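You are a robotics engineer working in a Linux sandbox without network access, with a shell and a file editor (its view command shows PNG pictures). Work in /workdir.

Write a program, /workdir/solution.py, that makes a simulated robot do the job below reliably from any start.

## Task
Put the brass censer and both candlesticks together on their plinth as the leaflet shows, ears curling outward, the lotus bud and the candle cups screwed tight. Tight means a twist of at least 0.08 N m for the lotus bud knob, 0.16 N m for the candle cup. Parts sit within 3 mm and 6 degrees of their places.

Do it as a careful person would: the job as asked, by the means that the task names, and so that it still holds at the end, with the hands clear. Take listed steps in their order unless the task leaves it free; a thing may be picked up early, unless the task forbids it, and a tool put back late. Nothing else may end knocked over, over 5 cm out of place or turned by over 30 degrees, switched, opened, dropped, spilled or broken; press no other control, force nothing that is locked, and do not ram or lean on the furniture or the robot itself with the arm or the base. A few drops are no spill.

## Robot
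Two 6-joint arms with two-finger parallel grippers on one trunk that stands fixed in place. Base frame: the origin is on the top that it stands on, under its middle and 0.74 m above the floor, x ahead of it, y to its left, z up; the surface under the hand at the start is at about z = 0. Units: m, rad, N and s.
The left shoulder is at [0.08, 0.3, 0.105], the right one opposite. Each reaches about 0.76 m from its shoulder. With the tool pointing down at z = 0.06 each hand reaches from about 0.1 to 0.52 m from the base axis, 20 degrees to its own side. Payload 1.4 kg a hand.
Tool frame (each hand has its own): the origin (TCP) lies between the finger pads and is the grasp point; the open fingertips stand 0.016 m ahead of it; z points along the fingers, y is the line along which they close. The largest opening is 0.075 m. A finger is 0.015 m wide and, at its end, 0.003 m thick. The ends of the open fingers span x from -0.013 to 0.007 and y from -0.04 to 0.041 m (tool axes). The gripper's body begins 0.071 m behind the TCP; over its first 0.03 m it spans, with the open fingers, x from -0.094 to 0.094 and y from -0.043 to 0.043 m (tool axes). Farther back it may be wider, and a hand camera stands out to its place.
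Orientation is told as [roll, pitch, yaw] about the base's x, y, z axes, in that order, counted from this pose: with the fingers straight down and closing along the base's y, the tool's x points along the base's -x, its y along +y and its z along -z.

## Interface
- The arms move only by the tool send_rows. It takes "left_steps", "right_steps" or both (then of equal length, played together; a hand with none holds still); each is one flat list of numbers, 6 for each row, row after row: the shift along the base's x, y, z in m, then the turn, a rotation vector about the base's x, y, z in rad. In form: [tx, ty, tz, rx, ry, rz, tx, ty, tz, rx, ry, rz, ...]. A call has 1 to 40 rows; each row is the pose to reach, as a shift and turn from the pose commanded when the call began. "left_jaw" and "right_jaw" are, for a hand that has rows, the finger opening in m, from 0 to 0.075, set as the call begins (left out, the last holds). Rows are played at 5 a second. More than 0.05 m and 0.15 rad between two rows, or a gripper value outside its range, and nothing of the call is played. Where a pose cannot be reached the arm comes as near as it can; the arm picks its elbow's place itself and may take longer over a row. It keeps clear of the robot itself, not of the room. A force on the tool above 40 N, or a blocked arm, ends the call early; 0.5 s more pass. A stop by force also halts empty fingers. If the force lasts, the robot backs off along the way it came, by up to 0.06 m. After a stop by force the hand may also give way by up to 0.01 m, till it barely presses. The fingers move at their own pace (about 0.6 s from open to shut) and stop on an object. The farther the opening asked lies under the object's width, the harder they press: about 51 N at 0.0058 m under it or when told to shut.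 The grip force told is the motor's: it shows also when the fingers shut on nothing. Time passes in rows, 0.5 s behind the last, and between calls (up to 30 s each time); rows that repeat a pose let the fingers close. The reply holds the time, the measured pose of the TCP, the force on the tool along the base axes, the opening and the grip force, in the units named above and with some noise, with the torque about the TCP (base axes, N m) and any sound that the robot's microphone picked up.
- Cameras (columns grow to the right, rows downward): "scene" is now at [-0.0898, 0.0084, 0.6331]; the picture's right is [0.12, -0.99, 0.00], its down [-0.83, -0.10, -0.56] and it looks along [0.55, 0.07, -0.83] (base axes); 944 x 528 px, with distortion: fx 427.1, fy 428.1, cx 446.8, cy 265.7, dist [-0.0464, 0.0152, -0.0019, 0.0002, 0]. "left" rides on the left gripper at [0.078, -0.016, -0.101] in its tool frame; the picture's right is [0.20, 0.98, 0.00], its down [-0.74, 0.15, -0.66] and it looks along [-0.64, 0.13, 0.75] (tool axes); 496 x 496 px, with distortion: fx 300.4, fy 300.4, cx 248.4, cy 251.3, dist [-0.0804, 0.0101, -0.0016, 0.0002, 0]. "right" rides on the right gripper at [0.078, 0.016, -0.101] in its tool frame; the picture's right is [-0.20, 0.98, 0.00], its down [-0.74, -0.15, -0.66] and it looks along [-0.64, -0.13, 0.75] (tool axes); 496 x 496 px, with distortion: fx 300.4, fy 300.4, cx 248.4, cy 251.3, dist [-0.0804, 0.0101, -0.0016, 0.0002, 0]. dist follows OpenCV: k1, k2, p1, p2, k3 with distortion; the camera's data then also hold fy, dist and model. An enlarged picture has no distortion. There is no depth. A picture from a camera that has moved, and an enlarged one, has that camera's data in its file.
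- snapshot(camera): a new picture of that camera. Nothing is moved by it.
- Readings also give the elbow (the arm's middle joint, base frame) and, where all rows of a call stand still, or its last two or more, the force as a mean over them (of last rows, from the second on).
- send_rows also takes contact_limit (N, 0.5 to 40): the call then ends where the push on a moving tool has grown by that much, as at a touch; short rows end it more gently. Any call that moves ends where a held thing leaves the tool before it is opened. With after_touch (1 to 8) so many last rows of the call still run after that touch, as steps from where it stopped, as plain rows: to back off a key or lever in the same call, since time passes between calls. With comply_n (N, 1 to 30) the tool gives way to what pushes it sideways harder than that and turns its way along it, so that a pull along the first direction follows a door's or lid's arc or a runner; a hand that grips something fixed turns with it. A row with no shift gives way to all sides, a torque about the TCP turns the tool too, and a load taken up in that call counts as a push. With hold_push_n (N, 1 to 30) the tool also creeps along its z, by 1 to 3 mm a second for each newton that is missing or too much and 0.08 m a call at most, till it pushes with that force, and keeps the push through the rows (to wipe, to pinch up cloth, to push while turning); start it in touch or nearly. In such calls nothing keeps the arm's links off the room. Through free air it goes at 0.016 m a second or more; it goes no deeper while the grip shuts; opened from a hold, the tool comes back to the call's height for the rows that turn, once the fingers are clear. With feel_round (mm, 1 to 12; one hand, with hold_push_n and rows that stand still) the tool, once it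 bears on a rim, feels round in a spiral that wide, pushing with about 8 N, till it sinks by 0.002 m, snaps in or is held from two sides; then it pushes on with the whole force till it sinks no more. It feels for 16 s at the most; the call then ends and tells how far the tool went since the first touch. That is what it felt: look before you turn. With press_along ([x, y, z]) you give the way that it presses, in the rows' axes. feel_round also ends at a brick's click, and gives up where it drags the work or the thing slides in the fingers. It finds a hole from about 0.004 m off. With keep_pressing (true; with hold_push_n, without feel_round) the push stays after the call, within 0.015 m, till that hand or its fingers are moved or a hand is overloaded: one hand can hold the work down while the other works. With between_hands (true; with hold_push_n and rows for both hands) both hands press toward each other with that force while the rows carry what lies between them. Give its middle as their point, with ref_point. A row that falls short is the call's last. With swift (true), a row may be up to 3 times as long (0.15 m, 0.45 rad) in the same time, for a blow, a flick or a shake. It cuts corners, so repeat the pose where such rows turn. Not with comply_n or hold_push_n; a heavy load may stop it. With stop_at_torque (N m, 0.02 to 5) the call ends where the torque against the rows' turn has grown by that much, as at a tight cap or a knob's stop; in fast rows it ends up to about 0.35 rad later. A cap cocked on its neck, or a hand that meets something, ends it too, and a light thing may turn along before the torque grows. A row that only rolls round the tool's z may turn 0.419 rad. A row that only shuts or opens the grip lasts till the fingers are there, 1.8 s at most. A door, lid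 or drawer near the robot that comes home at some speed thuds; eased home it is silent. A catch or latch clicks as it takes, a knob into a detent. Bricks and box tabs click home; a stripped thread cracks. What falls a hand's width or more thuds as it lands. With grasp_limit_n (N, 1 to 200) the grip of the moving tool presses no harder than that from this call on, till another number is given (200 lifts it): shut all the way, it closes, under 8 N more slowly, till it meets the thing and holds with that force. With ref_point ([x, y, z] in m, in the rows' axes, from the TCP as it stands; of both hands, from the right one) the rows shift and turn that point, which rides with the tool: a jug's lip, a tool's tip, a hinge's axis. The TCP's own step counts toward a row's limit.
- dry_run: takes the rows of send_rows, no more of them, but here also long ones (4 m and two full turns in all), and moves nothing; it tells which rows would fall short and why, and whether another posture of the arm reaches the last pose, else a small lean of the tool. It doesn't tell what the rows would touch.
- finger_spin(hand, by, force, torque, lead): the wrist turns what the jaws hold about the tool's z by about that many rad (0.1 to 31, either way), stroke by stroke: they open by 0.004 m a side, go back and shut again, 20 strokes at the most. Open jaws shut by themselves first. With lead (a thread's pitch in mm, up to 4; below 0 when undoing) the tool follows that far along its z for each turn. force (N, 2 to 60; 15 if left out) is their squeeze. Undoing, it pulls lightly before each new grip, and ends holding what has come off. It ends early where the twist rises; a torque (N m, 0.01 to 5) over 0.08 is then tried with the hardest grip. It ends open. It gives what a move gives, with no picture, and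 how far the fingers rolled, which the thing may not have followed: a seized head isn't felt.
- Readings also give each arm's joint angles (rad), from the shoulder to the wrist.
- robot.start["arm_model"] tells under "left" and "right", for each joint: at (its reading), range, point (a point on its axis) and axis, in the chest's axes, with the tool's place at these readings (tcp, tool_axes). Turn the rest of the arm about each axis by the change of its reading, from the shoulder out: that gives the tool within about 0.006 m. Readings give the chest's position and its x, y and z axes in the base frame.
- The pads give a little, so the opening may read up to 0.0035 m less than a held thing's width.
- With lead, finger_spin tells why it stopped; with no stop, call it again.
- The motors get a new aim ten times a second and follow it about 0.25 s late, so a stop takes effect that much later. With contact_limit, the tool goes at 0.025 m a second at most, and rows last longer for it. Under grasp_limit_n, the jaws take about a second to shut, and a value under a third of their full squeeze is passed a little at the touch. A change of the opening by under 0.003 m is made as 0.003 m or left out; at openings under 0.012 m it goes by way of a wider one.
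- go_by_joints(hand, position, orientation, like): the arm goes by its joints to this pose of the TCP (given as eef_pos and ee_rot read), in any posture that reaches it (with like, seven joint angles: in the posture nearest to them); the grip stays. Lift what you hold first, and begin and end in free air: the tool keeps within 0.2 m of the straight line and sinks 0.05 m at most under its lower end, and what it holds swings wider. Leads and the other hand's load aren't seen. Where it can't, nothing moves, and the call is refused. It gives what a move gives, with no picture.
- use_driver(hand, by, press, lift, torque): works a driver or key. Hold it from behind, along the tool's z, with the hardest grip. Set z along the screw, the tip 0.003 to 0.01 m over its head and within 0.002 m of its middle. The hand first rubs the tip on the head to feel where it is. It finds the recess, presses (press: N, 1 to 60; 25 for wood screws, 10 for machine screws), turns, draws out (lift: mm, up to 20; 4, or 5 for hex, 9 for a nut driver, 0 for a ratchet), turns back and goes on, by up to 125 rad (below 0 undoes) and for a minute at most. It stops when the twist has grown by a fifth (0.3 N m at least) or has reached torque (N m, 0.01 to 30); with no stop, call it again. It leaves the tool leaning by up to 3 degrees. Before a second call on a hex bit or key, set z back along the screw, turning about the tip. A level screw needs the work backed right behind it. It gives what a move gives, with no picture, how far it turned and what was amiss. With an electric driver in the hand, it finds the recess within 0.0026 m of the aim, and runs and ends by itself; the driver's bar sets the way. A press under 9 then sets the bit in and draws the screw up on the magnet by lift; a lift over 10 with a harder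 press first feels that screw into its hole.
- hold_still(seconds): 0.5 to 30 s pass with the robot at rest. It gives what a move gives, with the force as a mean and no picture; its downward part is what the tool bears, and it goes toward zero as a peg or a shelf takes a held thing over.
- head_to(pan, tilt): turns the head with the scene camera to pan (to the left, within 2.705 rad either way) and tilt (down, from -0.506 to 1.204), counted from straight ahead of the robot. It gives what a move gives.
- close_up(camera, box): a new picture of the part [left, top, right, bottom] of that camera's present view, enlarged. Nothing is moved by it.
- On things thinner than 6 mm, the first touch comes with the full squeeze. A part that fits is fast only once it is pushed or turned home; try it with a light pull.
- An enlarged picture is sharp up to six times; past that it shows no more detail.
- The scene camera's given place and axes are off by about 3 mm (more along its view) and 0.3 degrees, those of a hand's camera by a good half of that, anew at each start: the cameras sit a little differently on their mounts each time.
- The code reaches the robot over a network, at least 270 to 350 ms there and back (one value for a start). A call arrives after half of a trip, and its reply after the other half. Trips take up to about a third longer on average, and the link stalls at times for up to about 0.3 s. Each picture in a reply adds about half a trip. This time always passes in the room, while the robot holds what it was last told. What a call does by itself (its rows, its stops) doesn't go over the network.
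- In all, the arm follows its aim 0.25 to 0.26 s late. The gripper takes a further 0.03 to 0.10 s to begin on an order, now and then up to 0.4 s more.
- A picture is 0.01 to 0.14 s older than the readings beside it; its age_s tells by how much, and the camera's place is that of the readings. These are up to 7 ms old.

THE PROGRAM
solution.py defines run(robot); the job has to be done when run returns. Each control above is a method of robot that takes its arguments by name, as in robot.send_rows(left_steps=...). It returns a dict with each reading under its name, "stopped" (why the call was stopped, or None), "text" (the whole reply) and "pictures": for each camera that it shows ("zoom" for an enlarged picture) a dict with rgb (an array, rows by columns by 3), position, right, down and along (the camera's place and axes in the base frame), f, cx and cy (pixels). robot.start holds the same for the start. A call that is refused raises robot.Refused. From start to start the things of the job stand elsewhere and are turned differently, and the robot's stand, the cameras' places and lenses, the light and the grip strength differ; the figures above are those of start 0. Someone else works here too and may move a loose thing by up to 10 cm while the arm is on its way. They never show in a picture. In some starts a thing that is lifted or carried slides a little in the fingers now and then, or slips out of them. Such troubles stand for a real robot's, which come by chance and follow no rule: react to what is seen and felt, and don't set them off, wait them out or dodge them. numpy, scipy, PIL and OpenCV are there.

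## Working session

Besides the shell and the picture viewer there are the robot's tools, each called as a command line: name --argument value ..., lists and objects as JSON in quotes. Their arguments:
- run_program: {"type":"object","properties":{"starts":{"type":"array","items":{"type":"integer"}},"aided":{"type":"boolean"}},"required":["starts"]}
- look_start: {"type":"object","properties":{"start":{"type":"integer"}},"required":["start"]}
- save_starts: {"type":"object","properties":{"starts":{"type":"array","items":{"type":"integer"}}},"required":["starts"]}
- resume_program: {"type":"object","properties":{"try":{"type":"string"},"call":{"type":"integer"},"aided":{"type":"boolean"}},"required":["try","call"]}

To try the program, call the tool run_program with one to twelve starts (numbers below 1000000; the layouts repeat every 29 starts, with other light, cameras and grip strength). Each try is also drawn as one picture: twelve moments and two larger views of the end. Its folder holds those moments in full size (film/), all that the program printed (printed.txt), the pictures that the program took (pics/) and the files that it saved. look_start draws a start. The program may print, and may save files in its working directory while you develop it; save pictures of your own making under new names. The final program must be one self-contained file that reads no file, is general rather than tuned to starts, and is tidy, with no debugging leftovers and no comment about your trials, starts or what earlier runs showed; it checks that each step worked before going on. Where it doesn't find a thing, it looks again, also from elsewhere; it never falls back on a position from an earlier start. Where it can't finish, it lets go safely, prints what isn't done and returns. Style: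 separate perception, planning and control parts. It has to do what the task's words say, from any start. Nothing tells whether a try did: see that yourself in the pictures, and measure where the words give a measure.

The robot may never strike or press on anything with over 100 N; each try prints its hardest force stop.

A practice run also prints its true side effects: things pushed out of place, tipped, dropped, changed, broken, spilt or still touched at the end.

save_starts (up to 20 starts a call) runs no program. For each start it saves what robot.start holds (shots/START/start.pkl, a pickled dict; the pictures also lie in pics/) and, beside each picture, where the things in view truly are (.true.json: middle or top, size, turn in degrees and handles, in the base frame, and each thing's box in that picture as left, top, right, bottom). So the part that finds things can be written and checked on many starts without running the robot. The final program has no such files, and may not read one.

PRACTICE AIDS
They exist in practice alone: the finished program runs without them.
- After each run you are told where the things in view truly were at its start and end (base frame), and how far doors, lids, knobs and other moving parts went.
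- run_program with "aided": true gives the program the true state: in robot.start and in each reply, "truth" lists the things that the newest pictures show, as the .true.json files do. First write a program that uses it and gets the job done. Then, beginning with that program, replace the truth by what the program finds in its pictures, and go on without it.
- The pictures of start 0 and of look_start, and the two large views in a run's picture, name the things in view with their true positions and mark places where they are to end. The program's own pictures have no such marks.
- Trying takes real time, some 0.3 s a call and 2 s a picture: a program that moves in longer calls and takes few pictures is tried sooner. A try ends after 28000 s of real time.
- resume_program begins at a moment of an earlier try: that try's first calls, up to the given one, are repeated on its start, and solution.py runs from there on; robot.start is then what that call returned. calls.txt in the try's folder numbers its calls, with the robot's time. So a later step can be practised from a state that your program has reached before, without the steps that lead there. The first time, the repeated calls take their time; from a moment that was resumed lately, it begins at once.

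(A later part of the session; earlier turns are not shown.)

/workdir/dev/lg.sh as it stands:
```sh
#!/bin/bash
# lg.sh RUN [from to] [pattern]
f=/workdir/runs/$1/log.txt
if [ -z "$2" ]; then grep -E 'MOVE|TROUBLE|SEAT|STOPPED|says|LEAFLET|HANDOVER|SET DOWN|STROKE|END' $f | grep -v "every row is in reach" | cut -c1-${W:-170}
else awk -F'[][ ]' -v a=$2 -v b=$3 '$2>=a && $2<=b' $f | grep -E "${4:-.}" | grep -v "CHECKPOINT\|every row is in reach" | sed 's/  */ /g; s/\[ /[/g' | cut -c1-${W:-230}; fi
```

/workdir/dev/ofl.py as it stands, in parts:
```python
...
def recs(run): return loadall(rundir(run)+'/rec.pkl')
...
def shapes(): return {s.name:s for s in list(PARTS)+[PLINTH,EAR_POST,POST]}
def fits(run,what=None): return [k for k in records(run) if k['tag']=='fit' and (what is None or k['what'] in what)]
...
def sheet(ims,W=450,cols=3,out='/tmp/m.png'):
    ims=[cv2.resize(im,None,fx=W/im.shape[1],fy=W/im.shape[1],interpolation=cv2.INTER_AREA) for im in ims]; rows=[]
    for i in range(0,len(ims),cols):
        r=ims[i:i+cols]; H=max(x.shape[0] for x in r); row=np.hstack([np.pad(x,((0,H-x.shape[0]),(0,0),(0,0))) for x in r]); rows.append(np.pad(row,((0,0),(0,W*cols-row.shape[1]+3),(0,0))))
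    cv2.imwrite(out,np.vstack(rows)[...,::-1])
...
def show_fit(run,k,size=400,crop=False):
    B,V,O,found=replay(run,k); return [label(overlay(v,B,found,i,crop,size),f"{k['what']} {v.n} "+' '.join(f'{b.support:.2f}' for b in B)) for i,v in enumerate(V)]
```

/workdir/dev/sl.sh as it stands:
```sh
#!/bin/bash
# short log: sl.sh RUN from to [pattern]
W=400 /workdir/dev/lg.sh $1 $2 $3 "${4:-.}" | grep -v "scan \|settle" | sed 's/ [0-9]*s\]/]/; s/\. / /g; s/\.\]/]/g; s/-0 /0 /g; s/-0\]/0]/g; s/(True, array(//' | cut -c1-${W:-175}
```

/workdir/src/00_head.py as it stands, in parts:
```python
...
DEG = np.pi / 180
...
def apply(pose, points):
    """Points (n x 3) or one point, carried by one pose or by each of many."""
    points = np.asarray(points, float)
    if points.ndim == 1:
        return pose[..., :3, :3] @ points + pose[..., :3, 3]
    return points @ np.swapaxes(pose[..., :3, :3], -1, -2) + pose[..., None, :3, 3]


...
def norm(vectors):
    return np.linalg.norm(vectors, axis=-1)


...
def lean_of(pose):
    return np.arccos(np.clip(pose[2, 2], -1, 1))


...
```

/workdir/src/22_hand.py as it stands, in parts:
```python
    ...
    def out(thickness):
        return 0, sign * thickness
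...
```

View /tmp/m.png

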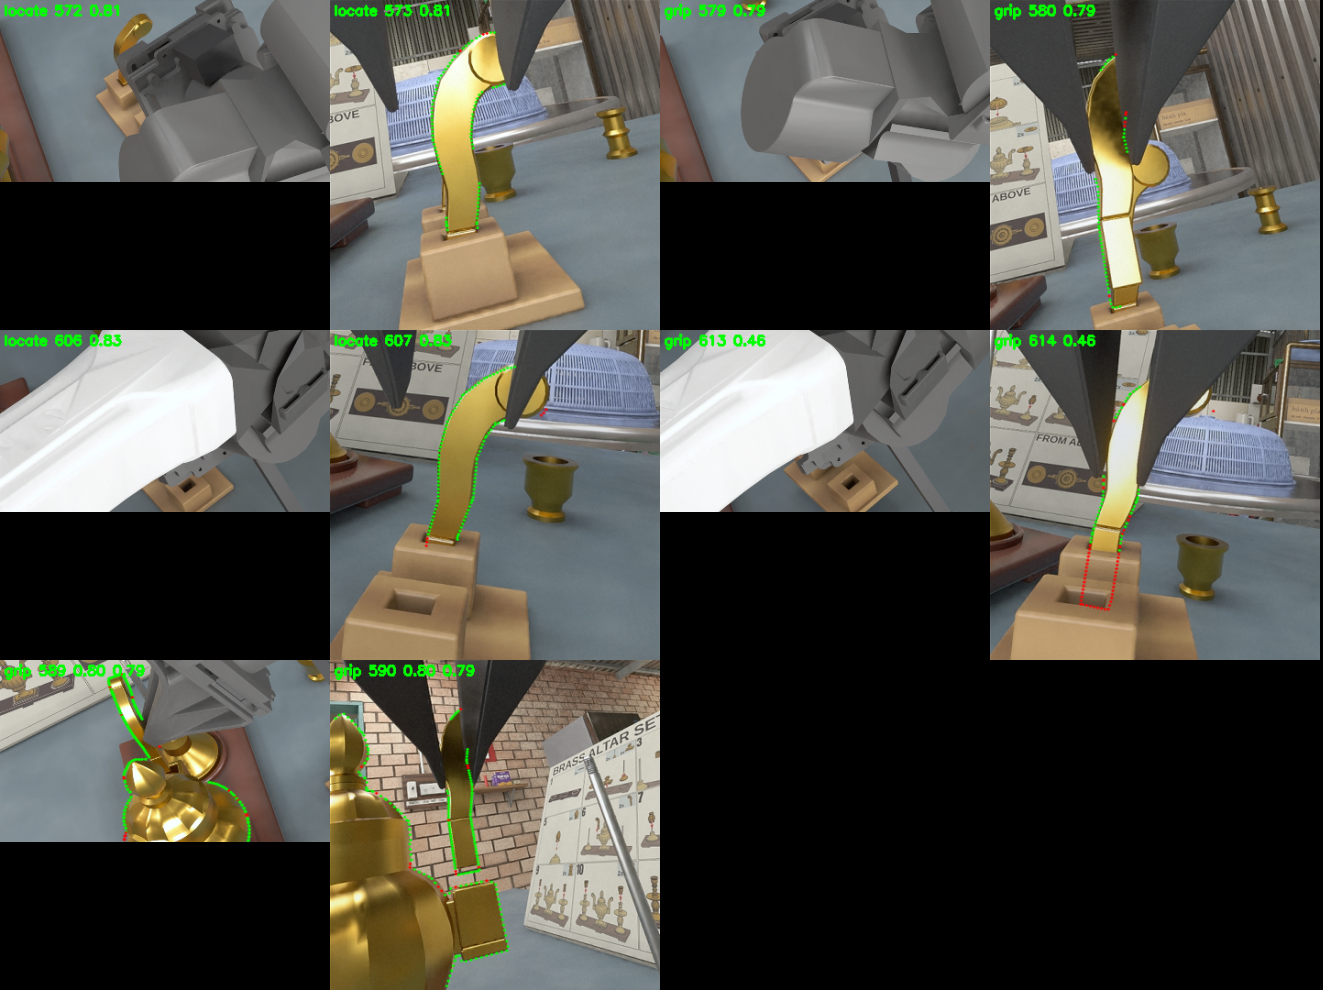

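```bash
cd /workdir && cat > /tmp/a2.py <<'E'
exec(open('/workdir/dev/ofl.py').read())
for run in sys.argv[1:]:
    R={r['n']:r for r in recs(run)}; seen=set(); last=None; out=[]
    for k in fits(run,['grip']):
        if k['n'] in seen: continue
        seen.add(k['n']); name,p,c=k['prior'][0]; post=k['post'][0]; sh=shapes()[name]
        T=[t for n in (k['n'],k['n']-1) for t in R[n]['reply'].get('truth') or [] if name in t['name'] and norm(np.array(t['centre'])-apply(post,sh.middle))<0.03]
        if name!=last: out.append('\n'+name[-5:]+':'); last=name
        out.append(f"{k['n']}:{lean_of(p)/DEG:.1f}>{lean_of(post)/DEG:.1f}={T[0].get('tilt',0) if T else '?'}({k['support'][0]:.2f})")
    print(run,' '.join(out))
E
python3 /tmp/a2.py 022_start0 022_start2 022_start1 022_start13 | cut -c1-900; sed -n 598,603p runs/022_start0/calls.txt | cut -c1-200
```

```text
022_start0 
stand: 161:0.3>0.2=0(0.88) 167:0.6>0.8=1(0.86) 174:0.2>0.2=0(0.85) 
 foot: 193:0.4>0.7=0(0.86) 200:0.2>0.6=1(0.80) 207:0.4>0.3=1(0.76) 210:0.5>0.4=1(0.77) 213:0.2>0.2=1(0.76) 233:0.3>1.4=0(0.79) 239:0.1>1.2=1(0.74) 243:0.2>0.3=1(0.72) 248:0.3>2.1=1(0.69) 252:0.2>0.5=2(0.75) 258:0.5>0.5=2(0.71) 266:0.2>0.7=2(0.72) 269:0.8>1.2=1(0.72) 276:0.4>1.7=3(0.68) 283:0.2>0.9=1(0.69) 293:0.2>1.3=1(0.73) 300:0.7>0.6=2(0.71) 307:0.6>0.8=2(0.67) 313:0.2>1.1=2(0.66) 323:0.3>1.3=3(0.67) 330:0.3>1.6=3(0.61) 337:0.3>1.7=4(0.59) 344:0.6>2.4=4(0.61) 
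 bowl: 363:0.6>1.7=0(0.80) 369:0.7>0.9=1(0.81) 376:0.6>1.5=2(0.82) 
r lid: 396:0.3>0.7=0(0.80) 402:0.2>1.0=1(0.79) 408:1.0>0.7=1(0.83) 
s bud: 428:83.6>84.0=84(0.81) 434:0.5>0.3=1(0.75) 442:0.3>0.8=1(0.73) 
r ear: 580:3.0>6.3=11(0.79) 586:0.3>1.0=6(0.43) 590:0.0>1.0=0(0.80) 593:0.9>0.3=1(0.82) 614:2.4>3.3=6(0.46) 620:0.3>4.7=28(0.64) 628:3.1>6.4=51(0.50) 635:0.5>10.5=45(0.63) 642:0.2>14.8=34(0.62) 649:0.1>12.6=21(0.72) 
 stem: 671:0.8>1.2=1(0.85) 696:0.3>0.6=1(0.84) 701:0.5>0.3=0(0.84) 706:0.5>0.4=0(0.84)
022_start2 
stand: 124:0.7>0.8=0(0.88) 130:0.5>0.3=1(0.85) 135:0.5>0.5=1(0.84) 140:0.1>0.1=0(0.85) 144:0.1>0.1=0(0.85) 
 foot: 164:0.4>5.6=1(0.36) 170:0.1>4.1=1(0.46) 178:2.2>4.1=0(0.45) 185:0.4>0.4=1(0.69) 192:0.5>0.6=1(0.74) 199:1.4>0.5=2(0.74) 209:1.0>0.7=1(0.73) 216:1.0>0.8=1(0.74) 223:0.3>0.5=0(0.74) 230:0.9>0.1=0(0.75) 240:0.7>0.8=1(0.75) 247:2.8>5.2=3(0.71) 254:0.3>1.4=1(0.72) 261:0.3>0.9=1(0.73) 271:0.8>0.5=1(0.75) 278:1.2>0.5=1(0.76) 285:0.6>0.2=0(0.78) 289:0.4>0.4=0(0.80) 296:1.5>0.5=1(0.74) 306:1.0>0.7=2(0.74) 313:0.7>1.5=3(0.77) 320:0.7>1.1=2(0.76) 327:1.7>1.0=2(0.78) 344:0.3>4.0=1(0.41) 348:0.2>1.4=2(0.65) 352:0.2>1.4=3(0.72) 371:0.3>0.2=0(0.87) 377:0.4>0.5=1(0.84) 382:0.5>0.4=1(0.83) 
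 bowl: 401:0.6>0.6=1(0.84) 407:0.7>1.2=2(0.85) 415:0.5>0.3=1(0.83) 419:0.7>0.3=1(0.83) 
r lid: 439:0.9>3.0=1(0.78) 446:0.5>1.2=1(0.80) 451:2.0>0.2=0(0.82) 
s bud: 471:83.6>84.4=85(0.78) 477:0.4>0.3=1(0.78) 482:1.0>1.1=1(0.79) 
r ear: 668:3.0>3.6=3(0.80) 675:0.2>0.5=1(0.86) 682:0.2>0.3=1(0.88) 687:0.4>3.1=1(0.87) 690:0.1>1.8=3(0.87) 694:1.7>0.2=1(0.85) 715:2.8>3.9=3(0.79) 720:70.9>71.4=73(0.79) 733:71.5>73.3=73(0.78) 736:61.8>60.9=62(0.84) 749:61.0>61.3=62(0.88) 757:0.4>2.5=2(0.81) 762:0.1>0.6=1(0.79) 767:1.0>1.6=0(0.79) 771:1.0>1.1=1(0.76) 774:0.2>1.9=2(0.75) 783:1.4>2.8=4(0.81) 788:0.1>2.3=7(0.66) 791:0.1>0.7=9(0.66) 801:0.3>2.8=10(0.53) 808:1.2>1.8=7(0.74) 815:0.3>1.4=8(0.71) 822:0.4>1.5=4(0.69) 832:1.0>1.7=3(0.66) 836:70.4>66.5=44(0.43) 849:44.4>43.9=44(0.80) 852:47.1>47.4=48(0.82) 865:47.8>48.9=48(0.84) 871:0.3>1.8=2(0.76) 876:1.3>5.5=0(0.77) 881:0.0>2.2=5(0.85) 884:0.2>2.2=4(0.77) 891:0.3>1.4=6(0.85) 896:1.3>0.5=7(0.81) 899:1.0>2.5=7(0.69) 902:1.3>2.2=5(0.83) 905:1.3>0.6=7(0.83) 912:1.2>2.8=6(0.58) 919:0.1>1.4=7(0.86) 922:1.4>2.3=5(0.81) 929:0.6>0.9=7(0.83) 934:0.3>1.3=6(0.83) 939:1.3>1.2=8(0.77) 945:0.6>
022_start1 
stand: 115:0.8>0.8=1(0.87) 121:0.3>0.4=0(0.85) 128:0.2>0.4=0(0.84) 
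 foot: 148:0.2>0.5=0(0.84) 154:0.5>0.1=0(0.78) 158:0.5>0.4=1(0.73) 178:0.6>0.6=1(0.82) 184:0.5>0.3=0(0.75) 190:0.6>0.2=0(0.72) 
 bowl: 209:0.3>0.9=1(0.80) 215:0.3>0.5=1(0.82) 219:0.3>0.1=1(0.82)
022_start13 
stand: 127:0.6>0.7=1(0.86) 134:0.4>0.4=1(0.83) 138:0.1>0.2=0(0.81) 
 foot: 157:0.1>0.6=0(0.85) 163:0.2>0.4=0(0.79) 168:0.6>0.1=0(0.72) 172:0.4>0.2=0(0.75) 177:0.4>0.1=0(0.73) 197:0.6>0.4=1(0.81) 203:0.3>0.3=0(0.77) 208:0.5>1.0=0(0.71) 213:1.6>0.8=1(0.73) 
 bowl: 243:0.3>0.5=0(0.70) 250:0.0>3.2=0(0.63) 254:0.2>2.2=4(0.61) 258:0.2>1.2=1(0.80) 264:1.6>0.6=0(0.80) 270:1.1>0.7=0(0.82) 
r lid: 290:0.4>1.6=1(0.78) 296:0.1>1.1=1(0.80) 301:1.3>0.4=1(0.84)
598 997.8 s send_rows
599 998.1 s close_up
600 998.5 s close_up
601 1004.9 s send_rows
602 1012.5 s send_rows
603 1012.8 s snapshot
```

```bash
cd /workdir && W=190 dev/sl.sh 022_start0 219 352 "MOVE|miss|down|home|SEAT|TROUBLE|locate|inspect" | head -50; W=190 dev/sl.sh 022_start2 150 390 "MOVE|miss|down|home|SEAT|TROUBLE|locate|inspect|SET" | head -64
```

```text
[219] inspect foot [-0.1 0.5 0.4 0.2 -0.2 0 ] 0.82 109:0.83,140:0.81 ERR[0.4 -1.1 0.9] | stack [0 -0.1 -0.1 0 0 0 ] 0.86 112:0.83,146:0.88 cam[0.3 1 -0.7]
[219] inspect foot [-0.2 0.6 1 0.2 -0.2 0.1] 0.82 108:0.83,142:0.80 ERR[0.2 -1 1.5] | stack [0 0 0 0 0 0] 0.86 111:0.82,146:0.88 cam[-0.1 0.5 0 ]
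[219] SEAT candlestick foot [0.4 0.4 0.2] 0.2
[219] MOVE candlestick foot [0.425 0.124 0 ] left 0 38 1.6 [0.388, -0.047, 0.02 ]))
[226] locate foot [-0.4 -0.4 0.2 -0.1 -0.2 -1.9] 0.86 62:0.87,101:0.85 ERR[1.8 0.3 0.2] cam[0.4 -0.5 -0.4]
[243] miss [0.1 1.4 10 -0.2 -0.2 -0.1] 0.0053
[248] miss [1.9 1.1 3.4 0.7 -1.4 0 ] 0.0053
[252] miss [1.6 0.6 2.9 0.4 -0.2 0 ] 0.0053
[258] miss [1.6 0.5 3.1 -0.1 -0.5 0 ] 0.0053
[259] home [0.8 0.4 6.5 0.3 -1.4 0.1] [0.2, -3.5, 5.6]
[266] miss [-1 0 4.7 -0.2 0.6 0 ] 0.0053
[269] miss [1.9 0.5 1.8 0.4 -1.1 -0.1] 0.0053
[276] miss [-1.4 0 6.4 -1.1 1.3 -0.3] 0.0053
[283] miss [-0.3 -0.4 5.3 -0.1 -0.9 -0.2] 0.0053
[284] home [-1.1 0.1 8.9 0.2 -1.2 -0.3] [-3.8, -4.2, 9.7]
[293] miss [2.6 0.4 4.7 0.4 -1.2 -0.1] 0.0053
[300] miss [2.5 0.3 5.1 -0.1 -0.6 -0.2] 0.0053
[307] miss [2.9 -0.3 0.7 -0.2 -0.5 0.3] 0.0053
[313] miss [2.2 1.2 3.6 0.7 -1 0.2] 0.0053
[314] home [0.9 0.8 6.7 0.3 -1.2 0 ] [-3.2, 3.3, 4.4]
[323] miss [-0.5 -2.4 1.4 -1.4 0.3 -0.2] 0.0053
[330] miss [1.1 1.9 1.1 1.5 -1.1 -0.2] 0.0053
[337] miss [-1.3 -2 0.3 -0.3 0.2 0 ] 0.0052
[344] miss [-5.3 0.2 -13.6 -0.7 6.2 -0.4] 0.0053
[345] home [-2.6 -0.5 -10 0.5 1.7 -0.3] [1.2, -4.2, 0.7]
[350] inspect foot [3 0 0.3 0 -0.1 0 ] 0.84 102:0.84 ERR[-0.6 -1.2 0.8] | stack [-0.7 0 -0.1 0 0 0 ] 0.88 11:0.89,97:0.88 cam[0 0.1 -0.1]
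[350] inspect foot [3.1 0 2.3 0 0.1 -0.5] 0.77 107:0.77 ERR[-0.3 -1.2 2.8] | stack [-0.1 -0.1 0 0 0 0 ] 0.89 10:0.89,97:0.89 cam[-0.3 0 0 ]
[350] SEAT candlestick foot [0.6 0.3 0.1] 0.1
[350] MOVE censer bowl [0.138 0.493 0 ] left 0 15 0.8 [0.26 , -0.02 , 0.066]))
[150] inspect stand [0.3 -0.2 -0.2 0.1 0.2 0.3] 0.84 49:0.83,88:0.84 ERR[0.6 0.5 -0.2] | stack [-0.1 0 0 0 0 0 ] 0.87 88:0.87,118:0.87 cam[-0.3 -0.2 -0.1]
[150] inspect stand [0.2 -0.1 -0.4 0.2 0.7 0.8] 0.84 48:0.86,87:0.83 ERR[0.7 0.6 -0.4] | stack [0 0 0 0 0 0] 0.87 86:0.87,118:0.87 cam[-0.1 -0.2 -0.3]
[150] SEAT censer stand [0.9 -0.2 0.2] 0.2
[150] MOVE candlestick foot [0.46 0.673 0 ] left 0 38 1.9 [0.452, 0.376, 0.02 ]))
[156] locate foot [-0.9 -2.3 0.6 0.2 0.1 0.6] 0.81 154:0.84,129:0.78 ERR[0.5 1 0.6] cam[0.3 1.9 -1.7]
[164] TROUBLE the candlestick foot cannot be made out in the hand
[178] miss [-1.6 -1.4 -1 -2.7 0.4 -0.7] 0.0055
[185] miss [-0.9 -0.7 -1.8 1.5 -0.1 -0.2] 0.0055
[192] miss [-1 0.1 -1.6 0.5 -0.2 -0.2] 0.0055
[199] miss [-1.1 -0.1 -1 -0.1 0.5 0.6] 0.0055
[200] home [-1.8 0.3 3.5 0.1 0.1 -0.1] [0.5, -1.4, 6.2]
[209] miss [-0.7 -0.4 3 -0.1 0.7 -0.3] 0.0055
[216] miss [-1 -1 2.6 -0.7 0.3 0 ] 0.0055
[223] miss [-1 -0.1 2.8 0.4 0.3 0 ] 0.0055
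[230] miss [-1 0 2.5 -0.1 0 0 ] 0.0055
[231] home [-2.9 1.5 4.8 0.6 0.1 0.1] [-1.7, -0.8, 4.8]
[240] miss [-1.9 -0.2 3.3 -0.7 0.4 -0.3] 0.0055
[247] miss [14 -1.1 1.2 0 -3.8 0.5] 0.0055
[254] miss [-3.3 -0.5 2.8 0.4 1.3 -0.2] 0.0055
[261] miss [-1.7 -0.4 2.1 -0.7 0.6 -0.2] 0.0055
[262] home [-2.2 -1.1 4.3 0.7 0.3 -0.3] [-3.7, -0.2, 3.3]
[271] miss [-0.3 0.1 1.8 -0.4 -0.3 0.3] 0.0055
[272] home [-1.1 -0.2 4 0.5 0.2 -0.2] [-1.4, 1.1, 4.5]
[278] miss [-0.6 -0.9 4.2 -0.5 0.2 0.4] 0.0055
[285] miss [-0.7 -1 1.8 0.1 0.2 -0.2] 0.0055
[289] miss [-0.5 -1 4 -0.4 -0.1 -0.1] 0.0055
[296] miss [0 -1 7.9 -0.3 0.3 0.3] 0.0055
[297] home [1.5 2.6 12.2 2.4 -0.8 -0.1] [-0.9, -1.3, 5.2]
[306] miss [2.5 0.3 7.3 -0.7 -0.2 -0.1] 0.0055
[313] miss [3.3 0.8 6.5 0.4 -1.4 -0.1] 0.0055
[320] miss [3.8 1.1 6 0.1 -1.1 -0.4] 0.0055
[327] miss [3.8 0.9 6.3 0.1 -1 0.5] 0.0055
[328] home [1.6 0.3 10.5 1.9 -1.4 -0.4] [-1.0, -0.7, 12.7]
[329] TROUBLE the candlestick foot does not go into its seat
[348] miss [-1.6 -3.1 6.9 -0.8 0.1 -0.4] 0.0055
[352] miss [0.7 -0.4 0.8 0.4 -1.3 -0.1] 0.0055
[353] home [-0.4 0.5 0.6 0.5 -0.1 0.2] [-0.8, 0.0, 2.3]
[358] inspect foot [-0.2 -1.2 0.6 0.3 -0.1 0 ] 0.80 146:0.82,115:0.77 ERR[0.4 0 1.1] | stack [0.2 0.3 -0.1 0 0 0 ] 0.88 94:0.87,94:0.88 cam[0.3 0.8 -1.3]
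[358] inspect foot [-1.7 -1.7 2.1 1 -1 0.3] 0.66 149:0.80,123:0.49 ERR[-2.3 -1.3 2.6] | stack [0.4 0.3 0 0 0 0 ] 0.87 94:0.87,95:0.87 cam[-0.2 -0.3 -0.8]
[358] SEAT candlestick foot [0.6 0.6 0.3] 0.3
[358] MOVE candlestick foot [0.462 0.13 0 ] left 1 15 1.9 [0.191, 0.345, 0.02 ]))
[364] locate foot [0.4 -0.2 0.1 0.2 0 -0.3] 0.83 141:0.85,184:0.83 ERR[0.4 0.3 0.1] cam[0.2 -1.7 -0.3]
[382] miss [0.4 -0.5 1.8 -0.1 0.3 -0.1] 0.0052
[383] home [-0.8 -0.5 1.4 0 -0.4 -0.1] [1.1, -0.8, 4.4]
[388] inspect foot [0.6 0.4 0.4 0.4 0.3 1.2] 0.78 106:0.74,122:0.82 ERR[1.5 0.4 0.9] | stack [0.4 0.6 0 0 0 0 ] 0.75 98:0.55,152:0.87 cam[-0.1 0.5 -0.4]
[388] inspect foot [-2.4 -1.1 5.1 2.1 -0.7 -0.2] 0.73 154:0.74,141:0.71 ERR[-2.7 -3.2 5.5] | stack [0.4 0 0 0 0 -0.1] 0.84 98:0.78,161:0.87 cam[0 0.2 -0.3]
[388] SEAT candlestick foot [0.7 0.4 0.5] 0.5
[388] MOVE censer bowl [0.296 0.564 0 ] left 0 15 0.8 [0.321, 0.361, 0.066]))
```

```bash
cd /workdir && W=210 dev/lg.sh 022_start0 233 270 "settle|miss|grip|home" | sed 's/ [0-9]*s\]/]/' | head -48; W=200 dev/lg.sh 022_start2 156 186 "settle|miss|grip|home|shut|lifted|grasp" | sed 's/ [0-9]*s\]/]/' | awk '/grip/{k=$1; if(c[k]++<2)print; next}{print}' | head -32
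```

```text
[233] grip foot [2. -0.8 1.8 -0.9 -0.9 -0. ] 0.79 39:0.89,54:0.73 ERR[0.3 1.1 0.2] cam[0.6 -0.4 0.4]
[239] grip foot [0.4 -0.8 2.5 1. -0.5 -0.3] 0.74 55:0.74 ERR[1.6 0.8 1.7] | stack [0. 0.2 -0. -0. -0. 0.1] 0.88 26:0.88,71:0.87 cam[-0.2 -1.5 0.2]
[239] grip foot [-0.3 -1.1 5.7 0.5 -0.1 -0.1] 0.75 56:0.75 ERR[1.4 1.1 4.9] | stack [-0. 0.2 -0. -0. -0. 0.1] 0.88 26:0.88,72:0.88 cam[-0.1 -1.5 0.3]
[241] settle [-0.6 -0.1 4.1 -0. 0.2 -0.2]
[243] grip foot [0.3 0.9 5.9 -0.2 -0.4 -0. ] 0.72 56:0.72 ERR[-1. 0.3 8.5] | stack [-0.3 -0.6 -0. -0. 0. -0.1] 0.89 18:0.89,72:0.89 cam[0.3 0.8 0.3]
[243] grip foot [0.1 0.8 7.5 -0.4 -0.4 0. ] 0.72 53:0.72 ERR[-1.3 0.4 10.1] | stack [-0.3 -0.5 -0. -0. 0. -0.1] 0.89 18:0.89,71:0.89 cam[0.2 0.7 0.2]
[243] miss [0.1 1.4 10. -0.2 -0.2 -0.1] 0.0053
[244] settle [-0.1 -1.9 6.3 -0.6 -0.1 0.1]
[245] settle [0.6 -0.3 4.7 -0.1 -0.3 -0. ]
[246] settle [0.1 0.4 3.9 -0. -0.3 -0. ]
[248] grip foot [1.9 0.4 -0.2 0.6 -1.8 0.3] 0.69 60:0.69 ERR[-1.5 -0.3 7.2] | stack [0.3 0.2 0. 0. -0. -0. ] 0.86 17:0.89,77:0.85 cam[-0.4 -0.4 -0.2]
[248] grip foot [2. 0.9 -0.5 0.7 -1.1 0. ] 0.73 58:0.73 ERR[-0.4 0. 6.9] | stack [0.2 0.2 0. 0. -0. -0. ] 0.87 17:0.89,73:0.86 cam[-0.3 -0.4 -0.2]
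[248] miss [1.9 1.1 3.4 0.7 -1.4 0. ] 0.0053
[249] settle [-0.2 0.7 3.4 0.4 0.1 -0.2]
[250] settle [0.6 -0.1 2.9 0.1 -0.1 -0. ]
[252] grip foot [0.9 0.5 -0. 0.4 -0.1 0. ] 0.75 59:0.75 ERR[-0.4 -1.3 7.4] | stack [-0.1 -0.2 -0. -0. -0. -0. ] 0.88 18:0.89,76:0.87 cam[0. 0.1 0.1]
[252] grip foot [0.7 0.1 2.2 0.1 -0.3 0.1] 0.72 59:0.72 ERR[-0.9 -1.4 9.6] | stack [-0. -0.2 -0. -0. -0. -0. ] 0.88 18:0.89,75:0.87 cam[-0. 0.1 0.2]
[252] miss [1.6 0.6 2.9 0.4 -0.2 -0. ] 0.0053
[253] settle [-0. 0.7 2.5 0.1 -0.2 0.1]
[254] settle [0.5 0.9 2.7 0.4 0. -0.4]
[255] settle [0.3 0.6 4.3 0.1 -0.1 0.1]
[256] settle [0.4 -0. 2.8 -0. -0.2 0.1]
[258] grip foot [0.8 0.2 -0.2 0.3 -0.2 0. ] 0.71 60:0.71 ERR[-0.8 -0.6 7.6] | stack [-0.1 0.1 -0. -0. -0. 0. ] 0.87 18:0.89,75:0.87 cam[0.1 -0.2 -0.1]
[258] grip foot [1. 0.7 0.8 0.6 -0.8 0.1] 0.64 62:0.64 ERR[-1.5 -1.5 8.1] | stack [-0.1 0.1 -0. -0. 0. 0. ] 0.86 18:0.89,77:0.85 cam[0.1 -0.2 -0. ]
[258] grip foot [10.7 1.9 1.1 1.4 -6.5 0.3] 0.55 63:0.55 ERR[1.7 -0.8 9.6] | stack [-0.1 0.1 -0. -0. 0. 0. ] 0.89 18:0.89,81:0.89 cam[0.1 -0.2 -0.1]
[258] grip foot [0.4 -1.5 1.7 -0.6 -0.4 0. ] 0.38 80:0.38 ERR[-2.4 -2.4 8.8] | stack [-0.1 0.1 -0. -0. -0. 0. ] 0.86 18:0.89,80:0.86 cam[0. -0.2 -0.1]
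[258] grip foot [8.8 0.8 -6. 0.3 -5.5 0.4] 0.36 70:0.36 ERR[2.3 -0.1 3.5] | stack [-0.1 0.1 0. -0. 0. 0. ] 0.86 18:0.89,84:0.86 cam[0.1 -0.1 -0.2]
[258] grip foot [-0.8 -1. 3.6 -0.6 0.8 -0.1] 0.30 107:0.30 ERR[-3. -2.1 11. ] | stack [-0.2 0.1 -0. 0. 0. 0. ] 0.86 18:0.89,75:0.85 cam[0.1 -0.1 -0. ]
[258] grip foot [1.3 0.7 4.2 0.3 -0.9 -0. ] 0.69 60:0.69 ERR[-1.3 -1. 6.5] | stack [-0.2 0.1 -0. -0. 0. 0. ] 0.86 18:0.89,79:0.86 cam[0.1 -0.1 0.1]
[258] grip foot [10. 2.5 6.5 1.1 -6. 0.2] 0.54 63:0.54 ERR[1.7 -0. 9.9] | stack [-0.2 0.1 -0. -0. 0. 0. ] 0.88 18:0.89,81:0.88 cam[0.1 -0.1 0.2]
[258] grip foot [1.9 -1.1 2.6 -0.7 -0.6 0.1] 0.38 85:0.38 ERR[-1.1 -1.8 4.7] | stack [-0.1 0.1 -0. -0. 0. 0. ] 0.86 18:0.89,82:0.86 cam[0. -0.1 -0. ]
[258] grip foot [8.4 0.9 -4.3 0.4 -4.5 0.5] 0.33 66:0.33 ERR[3.1 -0.2 -0.2] | stack [-0.1 0.1 0. -0. -0. 0. ] 0.86 18:0.89,83:0.86 cam[0. -0.2 -0.1]
[258] grip foot [-1.8 -0.6 2.1 0.1 0. 0. ] 0.37 105:0.37 ERR[-4.9 -2.6 4. ] | stack [-0.2 0.1 -0. -0. -0. 0. ] 0.86 19:0.88,76:0.85 cam[0.1 -0.1 -0.1]
[258] grip foot [1.7 0.7 6.7 0.5 -1.1 -0.1] 0.68 59:0.68 ERR[-1.2 -1.2 3.9] | stack [-0.2 0.1 0. 0. 0. 0. ] 0.86 18:0.89,79:0.85 cam[0.1 -0.1 -0.1]
[258] grip foot [9.7 4. 1.3 2.1 -4.7 -0. ] 0.45 66:0.45 ERR[3. 0.2 -0.4] | stack [-0.1 0.1 -0. -0. 0. 0. ] 0.87 18:0.89,82:0.86 cam[0. -0.1 0. ]
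[258] grip foot [-11. -3.1 4.7 -2.2 6.6 0.1] 0.65 70:0.65 ERR[-4.9 -1.9 3.3] | stack [-0.2 0.1 -0. -0. 0. 0. ] 0.86 18:0.89,86:0.86 cam[0.1 -0.1 0.2]
[258] grip foot [7.5 -0.4 -3.9 0.2 -4.5 0.7] 0.32 58:0.32 ERR[2.1 -1.1 -4.8] | stack [-0.1 0.1 0. -0. -0. 0. ] 0.86 18:0.89,82:0.86 cam[0. -0.2 -0.2]
[258] grip foot [1.6 1.9 -1.1 1.6 -1.3 0.6] 0.35 95:0.35 ERR[-2.8 -2.1 -5.2] | stack [-0.1 0.1 -0. -0. -0. 0. ] 0.86 19:0.88,76:0.85 cam[0. -0.2 -0.1]
[258] miss [1.6 0.5 3.1 -0.1 -0.5 0. ] 0.0053
[259] home [0.8 0.4 6.5 0.3 -1.4 0.1] [0.2, -3.5, 5.6]
[262] settle [-0.3 -1.5 4.6 -0.2 -0.1 -0.1]
[263] settle [0.7 0.5 3. -0. -0.2 0. ]
[264] settle [0.5 -0. 2.9 0.2 -0.1 0.2]
[266] grip foot [-1. 0.1 1.8 -0. 0.6 -0.1] 0.72 60:0.72 ERR[-0.9 -0.8 8.2] | stack [0. 0.1 0. -0. -0. 0. ] 0.86 18:0.89,77:0.86 cam[-0.1 -0.1 -0.1]
[266] grip foot [0.1 -0.1 1.7 0.1 -0.4 0. ] 0.63 62:0.63 ERR[-0.8 -1.8 8.1] | stack [0. 0. 0. -0. -0. 0.] 0.86 18:0.89,79:0.85 cam[-0.1 -0.1 -0.2]
[266] grip foot [11.4 1.5 -2.3 1.6 -6.8 0.9] 0.59 61:0.59 ERR[3. -1.5 5.3] | stack [0. 0.1 0. -0. -0. 0. ] 0.89 18:0.89,81:0.89 cam[-0.1 -0.2 -0.2]
[266] grip foot [1.3 -0.6 1.1 0. -0.6 0.1] 0.34 82:0.34 ERR[-0.7 -2.4 7.2] | stack [0. 0.1 0. -0. -0. 0. ] 0.86 18:0.89,84:0.85 cam[-0.2 -0.2 -0.2]
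[266] grip foot [1.7 -1.7 -2.3 -0.7 -1. 0.5] 0.36 74:0.36 ERR[1.6 -1.6 4.1] | stack [0.1 0.1 0. -0. -0. 0. ] 0.86 18:0.89,84:0.85 cam[-0.2 -0.2 -0.2]
[160] at grasp [0.1 -1.1 1.2 -0.1 -0.3 0.1]
[161] shut 0.0052 59.1
[162] lifted [0.8 -2.7 2.3 -0.6 -0.6 -0.5] 0.0055
[164] grip foot [-7.5 -0.4 -0.9 -0.3 5.8 0. ] 0.36 134:0.27,64:0.54 ERR[3.9 3.4 27.6] cam[1.1 -0.3 0.5]
[164] grip foot [-7. -0.8 -0.7 -0.9 4.5 0. ] 0.34 137:0.27,66:0.47 ERR[2.7 3.7 27.9] cam[1.2 -0.5 0.5]
[170] grip foot [0.1 -3. -2.4 -4. 0.8 -0.4] 0.46 72:0.27,76:0.65 ERR[1.4 5.7 27. ] | stack [-0.4 -0.2 -0. 0. -0. 0.1] 0.88 30:0.88,86:0.89 cam[0. 1.3 -0.3]
[170] grip foot [0.7 -3.3 -1.1 -2.2 0.6 -0.4] 0.46 77:0.26,74:0.67 ERR[1.8 3. 28.4] | stack [-0.3 -0.2 -0. -0. -0. 0.1] 0.89 30:0.88,86:0.89 cam[0.5 0.5 -0.3]
[172] settle [1.6 3.4 15. 1.3 -0.9 -0.1]
[173] settle [2. 6.2 14.3 1.8 -1. -0.1]
[174] settle [1.9 6.3 14.2 1.9 -0.9 -0.1]
[175] settle [1.9 6.7 14. 2. -0.9 0.1]
[176] settle [1.9 6.9 13.8 2.1 -0.9 -0.1]
[178] grip foot [-3.4 -6.5 0.2 -5.9 2.2 0. ] 0.45 71:0.28,78:0.61 ERR[-0.9 5.8 19.3] | stack [-0.2 -0.1 -0. 0. -0. -0.1] 0.86 25:0.87,71:0.86 cam[-1. 1.4 0.5]
[178] grip foot [-3.5 -6.3 -0.4 -5. 2.2 0.1] 0.46 73:0.26,76:0.65 ERR[-0.9 4.7 18.8] | stack [-0.2 -0.1 -0. 0. -0. -0.1] 0.86 25:0.88,71:0.86 cam[-0.9 1.2 0.3]
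[178] miss [-1.6 -1.4 -1. -2.7 0.4 -0.7] 0.0055
[179] settle [-1.4 1. 0.4 -0.2 0.3 0.1]
[180] settle [-1.6 0.9 0.4 -0.2 0.3 0.3]
[181] settle [-1. 0.8 0.8 -0.1 0.3 0. ]
[182] settle [-1.4 0.8 0.5 -0.1 0.4 0.2]
[183] settle [-1.2 0.7 0.7 -0. 0.4 0.1]
[185] grip foot [0.5 -1.2 -2.6 0.3 -0.1 -0. ] 0.69 70:0.83,64:0.55 ERR[-1.5 1.3 2.5] | stack [0.1 -0. -0. -0. 0. -0.1] 0.81 31:0.74,72:0.84 cam[1.6 -1.8 0.5]
[185] grip foot [0.3 -1.4 -2.5 1.5 -0.5 -0.4] 0.75 58:0.86,62:0.65 ERR[-2.3 -0.3 2.7] | stack [-0. 0. -0. -0. 0. -0.1] 0.84 30:0.82,73:0.85 cam[0.8 -1. 0.9]
[185] miss [-0.9 -0.7 -1.8 1.5 -0.1 -0.2] 0.0055
[186] settle [-1.7 -0.8 -1.3 -0.2 0.6 0.1]
```

```bash
cd /workdir && cat > /tmp/a3.py <<'E'
exec(open('/workdir/dev/ofl.py').read())
for r in recs('022_start2'):
    if 159<=r['n']<=172:
        p=r['reply']; print(r['n'],r['name'],p.get('clock'),p.get('left_eef_pos'),p.get('left_width'),p.get('left_gripper_force'),p.get('left_wrist_force'),[(t['centre'],t.get('tilt')) for t in p.get('truth') or [] if 'foot' in t['name']],[l for l in p['text'].split('\n') if not l.startswith(('left_','right_','chest','clock','head pan','truth'))][:2] if r['name']=='send_rows' else '')
E
python3 /tmp/a3.py | cut -c1-330; cat runs/022_start2/printed.txt | tail -20 | cut -c1-300; ls runs/022_start2 | grep -v ck_
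```

```text
159 send_rows 234.6 [0.4568, 0.6694, 0.0891] 0.0235 0.0 [-2.7, -5.5, -0.6] [([0.459, 0.669, 0.074], 0), ([0.462, 0.129, 0.074], 0)] ["left joints allow a turn about the tool's z of: [0.524, 0.0]"]
160 send_rows 236.2 [0.4635, 0.6662, 0.0792] 0.0235 0.1 [1.7, 0.9, 0.3] [([0.459, 0.669, 0.074], 0), ([0.462, 0.129, 0.074], 0)] ["left joints allow a turn about the tool's z of: [0.524, 0.0]"]
161 send_rows 238.0 [0.4636, 0.6662, 0.0792] 0.0052 59.1 [-1.1, -0.2, -0.8] [([0.458, 0.666, 0.074], 0), ([0.462, 0.129, 0.074], 0)] ["left joints allow a turn about the tool's z of: [0.524, 0.0]"]
162 send_rows 240.2 [0.4644, 0.665, 0.1166] 0.0055 59.4 [-1.6, -2.6, -3.3] [([0.456, 0.664, 0.082], 1), ([0.462, 0.129, 0.074], 0)] ["left joints allow a turn about the tool's z of: [0.349, 0.0]"]
163 close_up None None None None None [([0.456, 0.664, 0.082], 1), ([0.462, 0.129, 0.074], 0)] 
164 close_up None None None None None [([0.456, 0.664, 0.082], 1), ([0.462, 0.129, 0.074], 0)] 
165 send_rows 247.3 [0.464, 0.496, 0.1286] 0.0053 59.3 [-2.9, -0.8, -3.6] [([0.465, 0.514, 0.101], 35), ([0.462, 0.129, 0.074], 0)] ["left joints allow a turn about the tool's z of: [0.524, -1.047]"]
166 snapshot None None None None None [([0.465, 0.514, 0.101], 35), ([0.462, 0.129, 0.074], 0)] 
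167 snapshot None None None None None [([0.465, 0.514, 0.101], 34), ([0.462, 0.129, 0.074], 0)] 
168 send_rows 255.4 [0.4509, 0.3764, 0.1241] 0.0055 59.4 [0.2, -0.4, -0.7] [([0.451, 0.373, 0.099], 1), ([0.462, 0.129, 0.074], 0)] ["left joints allow a turn about the tool's z of: [0.524, -3.665]"]
169 close_up None None None None None [([0.451, 0.373, 0.099], 1), ([0.462, 0.129, 0.074], 0)] 
170 close_up None None None None None [([0.451, 0.373, 0.099], 1), ([0.462, 0.129, 0.074], 0)] 
171 send_rows 259.8 [0.4524, 0.3748, 0.1199] 0.0055 58.8 [1.0, -0.6, 1.3] [([0.452, 0.371, 0.095], 2), ([0.462, 0.129, 0.074], 0)] ["left joints allow a turn about the tool's z of: [0.524, -3.665]"]
172 send_rows 261.4 [0.4525, 0.3781, 0.1191] 0.0055 58.6 [0.1, -1.0, 3.2] [([0.452, 0.373, 0.095], 1), ([0.462, 0.129, 0.074], 0)] ["left joints allow a turn about the tool's z of: [0.524, -3.665]"]
Stopped: the censer ear does not go into its seat. Not done: censer ear not in place, fluted stem not in place, fluted stem not in place, drip pan not in place, drip pan not in place, plain neck not in place, plain neck not in place, candle cup not in place, candle cup not in place.
calls.txt
film
film.png
log.txt
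pics
printed.txt
rec.pkl
solution.py
views.pkl
```

```bash
cd /workdir && cat > /tmp/a1.py <<'E'
exec(open('/workdir/dev/ofl.py').read())
run='022_start0'; F=fits(run)
ims=[]
for n,i in ((233,0),(239,0),(243,0)):
    k=[k for k in F if k['n']==n][i]; ims+=show_fit(run,k,440)[1:]
run='022_start2'; F=fits(run)
for n,i in ((164,0),(905,0)):
    k=[k for k in F if k['n']==n][i]; ims+=show_fit(run,k,440)[n==164:]
sheet(ims,440,3)
E
python3 /tmp/a1.py
```

```text
(no output)
```

View /tmp/m.png

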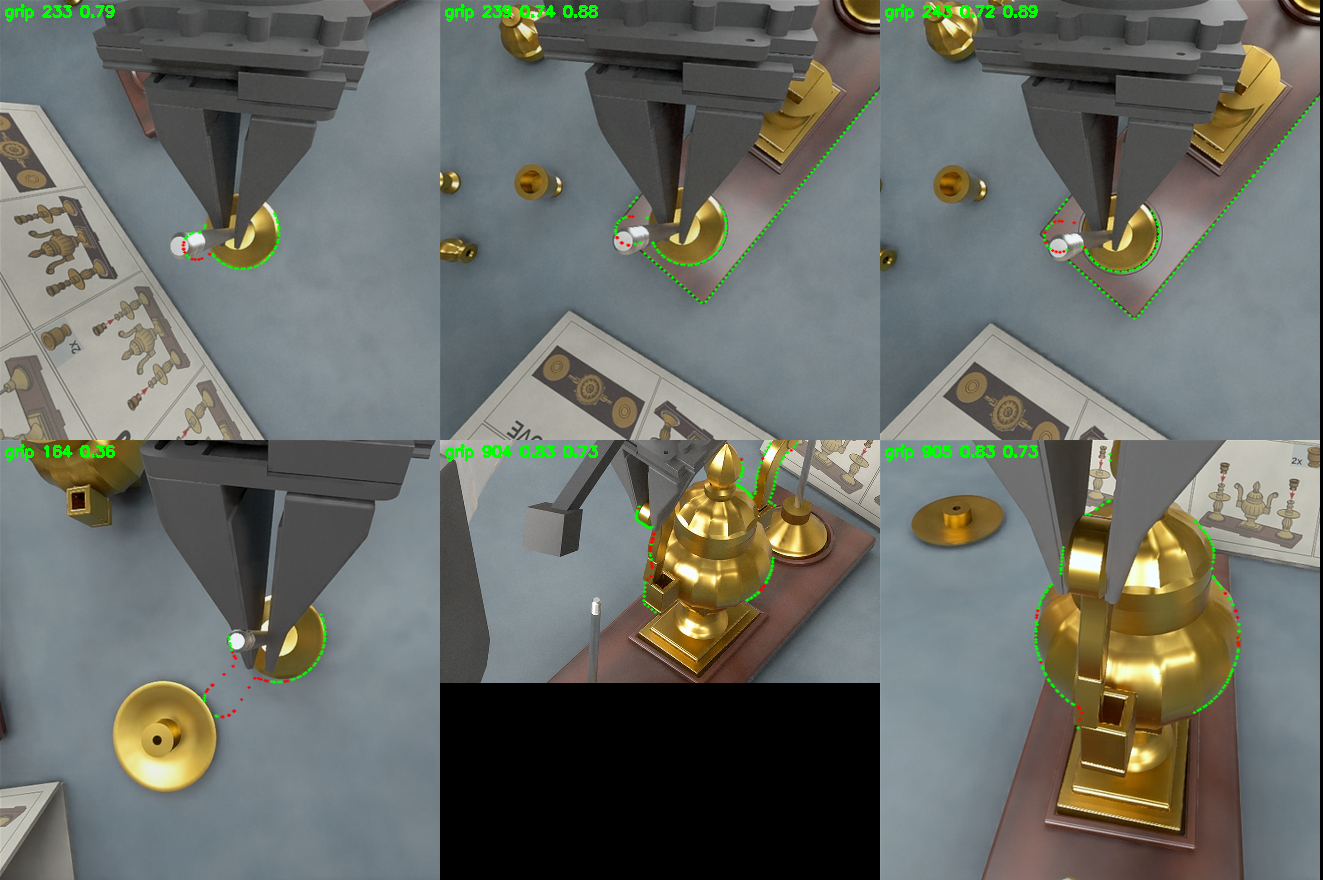

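```bash
cd /workdir && cat dev/plan_test.py; sed -n '/^class View/,/^def /p' src/30_view.py; sed -n '/^def well_seen/,/^def /p' src/40_find.py;  sed -n '/^def merged/,/^def /p' src/*.py; sed -n '/    def view(/,/    def /p;/def camera_pose/,/    def /p' src/30_view.py
```

```text
exec(open('/workdir/dev/fit_test.py').read().split("if __name__")[0])
from off import things
ARMS={s:Arm(s) for s in SIDES}
def world(i):
    T=things(i); sc=Scene(); sc.loose=[body_of(t) for t in T if t['name'] in SH]; p=[t for t in T if 'plinth' in t['name']][0]
    for b in sc.loose:
        if b.shape is EAR: b.pose=b.pose@shift(-0.0025)@turn(1,3*DEG); sc.fixtures+=post_under(b)
        if b.shape is KNOB: b.pose=standing(*b.middle[:2],0,np.arctan2(b.pose[1,2],b.pose[0,2]))@(lambda r:turn(2,-np.arctan2(r[1,2],r[0,2]))@r)(usual_rests(KNOB)[0])
    sc.plinth.part=Body(PLINTH,standing(*p['centre'][:2],0,np.radians(p['yaw'])))
    sc.fixtures.append(Body(Shape('leaflet',plate([(0,0),(160,285),(200,285),(250,0)],500)),shift(0.53,0.1)))
    sc.note_table(); return sc
def lean_deg(g): return round(np.arccos(-g.pose[2,2])/DEG)
if __name__=='__main__':
  for i in map(int,sys.argv[1:]) if sys.argv[1:] else range(29):
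    sc=world(i); pl=Planner(ARMS,sc,np.random.default_rng(0)); out=[]; t0=time.time(); n=0
    while (seats:=sc.pending()) and n<30:
        n+=1; sh=seats[0].shape; nm=sh.name.split()[-1]
        def force(seat):
            b=next((b for b in sc.loose if b.shape is sh),None) or Body(sh,None); b.pose=seat.pose; sc.fill(seat,b); seat.tight=True
        if not any(b.shape is sh for b in sc.loose): out.append('?'); force(seats[0]); continue
        try: m=pl.next_move(seats)
        except Trouble as e: out.append(nm.upper()+'!take'); force(seats[0]); continue
        g=m.grasp; tag=f"{nm}:{g.side[0]}{lean_deg(g)}/{g.cost:.0f}"
        if m.seat is None: out.append(nm.upper()+'!plan'); force(seats[0]); continue
        sc.forget(m.part); sc.grip=Grip(g.side,m.part,g.hold,inverse(g.pose))
        sp=pl.target(m.seat).spin_for(ARMS[g.side],sc.grip)
        if not sp:
            h=pl.handover(sc.grip,m.seat)
            if not h: out.append(tag+'!HAND'); sc.grip=None; m.part.pose=m.seat.pose; sc.fill(m.seat,m.part); continue
            g=h.taking; tag+=f">{g.side[0]}{lean_deg(g)}h{EAR.holds.index(g.hold) if sh is EAR else ''}/{h.cost:.0f}"; sc.grip=Grip(g.side,m.part,g.hold,inverse(g.pose)); sp=pl.target(m.seat).spin_for(ARMS[g.side],sc.grip)
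        m.part.pose=m.seat.pose@turn(2,sp[0]); sc.fill(m.seat,m.part)
        if m.seat.base is None: tag+='R'
        if m.seat.twist:
            for P,L in((3,10),(16,5)):
                s=pl.stroke(m.seat,P,L); tag+=f"[{s.grasp.side[0]}{lean_deg(s.grasp)},{(s.begin-s.end)/DEG:.0f}]" if s else '[NONE]'
            m.seat.tight=True
        if g.cost>6 or '[' in tag or 'R' in tag or '>' in tag: out.append(tag)
    print(i,' '.join(out),f'{time.time()-t0:.0f}s',flush=True)
class View:
    """A picture with its lens, the best known pose of its camera, and the covariance of that pose."""

    def __init__(self, picture, camera, pose=None, q=None, lag=0.0):
        self.rgb = picture.get("rgb")
        self.camera, self.q, self.lag = camera, q, lag
        self.told = told_pose(picture)
        self.pose = self.told if pose is None else pose
        self.doubt = spread(0.3, 0.3, 0.3, 0.03, 0.03, 0.03)
        self.focal = np.array([picture["f"], picture.get("fy", picture["f"])], float)
        self.centre = np.array([picture["cx"], picture["cy"]], float)
        self.distortion = np.array(picture.get("dist", np.zeros(5)), float)
        self.size = np.array(self.rgb.shape[1::-1])
        self.slopes = {}

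    def smooth(self):
        return cv2.GaussianBlur(self.rgb.astype(np.float32), (0, 0), 0.7)

    @property
    def eye(self):
        return self.pose[:3, 3]

    def scale_at(self, point):
        """Pixels to a metre at a point."""
        return self.focal[0] / max(norm(point - self.eye), 0.05)

    def patch(self, middle, half, factor):
        """The square of this view around a pixel, scaled by factor; half is half its new side."""
        patch = copy.copy(self)
        corner = np.asarray(middle) * factor - half
        patch.size = np.full(2, 2 * half)
        source = cv2.GaussianBlur(self.rgb, (0, 0), 0.4 / factor) if factor < 0.7 else self.rgb
        patch.rgb = patch.smooth = cv2.warpAffine(source, np.c_[np.eye(2) * factor, -corner], patch.size.tolist())
        patch.focal, patch.centre, patch.slopes = self.focal * factor, self.centre * factor - corner, {}
        return patch

    def colours_at(self, points):
        """The colours at a grid of points; black where they are out of view."""
        return cv2.remap(self.smooth, self.pixels(points).astype(np.float32), None, cv2.INTER_LINEAR)

    def pixels(self, points):
        """Pixels of points in the base frame; far outside for points behind the camera."""
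        local = apply(inverse(self.pose), points)
        flat = np.clip(local[..., :2] / np.maximum(local[..., 2:], 1e-3), -3, 3)
        if self.distortion.any():
            k1, k2, p1, p2, k3 = self.distortion
            x, y = flat[..., 0], flat[..., 1]
            r = np.minimum(x * x + y * y, 2.0)
            flat = flat * (1 + r * (k1 + r * (k2 + r * k3)))[..., None] + np.stack(
                [2 * p1 * x * y + p2 * (r + 2 * x * x), p1 * (r + 2 * y * y) + 2 * p2 * x * y], -1)
        return np.where(local[..., 2:] > 1e-3, flat * self.focal + self.centre, -1e4)

    def inside(self, pixels, border=0):
        return ((pixels >= border) & (pixels <= self.size - 1 - border)).all(-1)

    def flatten(self, pixels):
        """Pixels as undistorted points on the plane z = 1 of the camera."""
        flat = (np.asarray(pixels, float).reshape(-1, 1, 2) - self.centre) / self.focal
        return cv2.undistortPointsIter(flat, np.eye(3), self.distortion, None, None, (3, 30, 1e-9))[:, 0]

    def rays(self, pixels):
        flat = self.flatten(pixels)
        return unit(np.c_[flat, np.ones(len(flat))]) @ self.pose[:3, :3].T

    def on_level(self, pixels, height=0.0):
        """Where the rays through pixels meet the level plane at height."""
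        rays = self.rays(pixels)
        return self.eye + rays * ((height - self.eye[2]) / np.minimum(rays[:, 2], -1e-3))[:, None]


def level_grid(xs, ys, step, height):
def well_seen(view, points, blockers):
    """Which points a wide view shows with room for a part around them."""
    pixels, mask = view.pixels(points), past_fingers(view)
    seen = view.inside(pixels, 30) & ((norm(points - view.eye) < 0.45) | (view.camera == "scene"))
    for corner in itertools.product((-25, 25), repeat=2):
        seen[seen] = mask[tuple((pixels[seen] + corner).astype(int).T[::-1])] > 0
    seen[seen] = ~hidden(view.eye, points[seen], blockers, 8 * MM)
    return seen


def usual_rests(shape):
def merged(bodies, frame):
    """Several bodies as one, with its origin in frame."""
    pieces = [Piece(apply(inverse(frame) @ body.pose, piece.corners), piece.look, piece.give, piece.round)
              for body in bodies for piece in body.shape.pieces]
    return Body(Shape("stack", pieces), frame)


def table_plane(points, spreads):
    def view(self, picture, camera, lag=0.0, payload=0.0):
        view = View(picture, camera, lag=lag)
        view.rgb = cv2.transform(view.rgb, np.diag(self.gains[camera]))
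        if camera != "scene":
            view.q = self.arms[camera].backward(view.told @ inverse(self.told_mounts[camera]))
        view.pose = self.camera_pose(view, payload)
        return view

    def camera_pose(self, view, payload=0.0):
    def camera_pose(self, view, payload=0.0):
        if view.camera == "scene":
            return self.levelling @ view.told @ nudge(np.eye(4), self.head_error)
        return self.arms[view.camera].true_pose(view.q, view.lag, payload) @ self.mounts[view.camera]

    def scatter(self, view):
```

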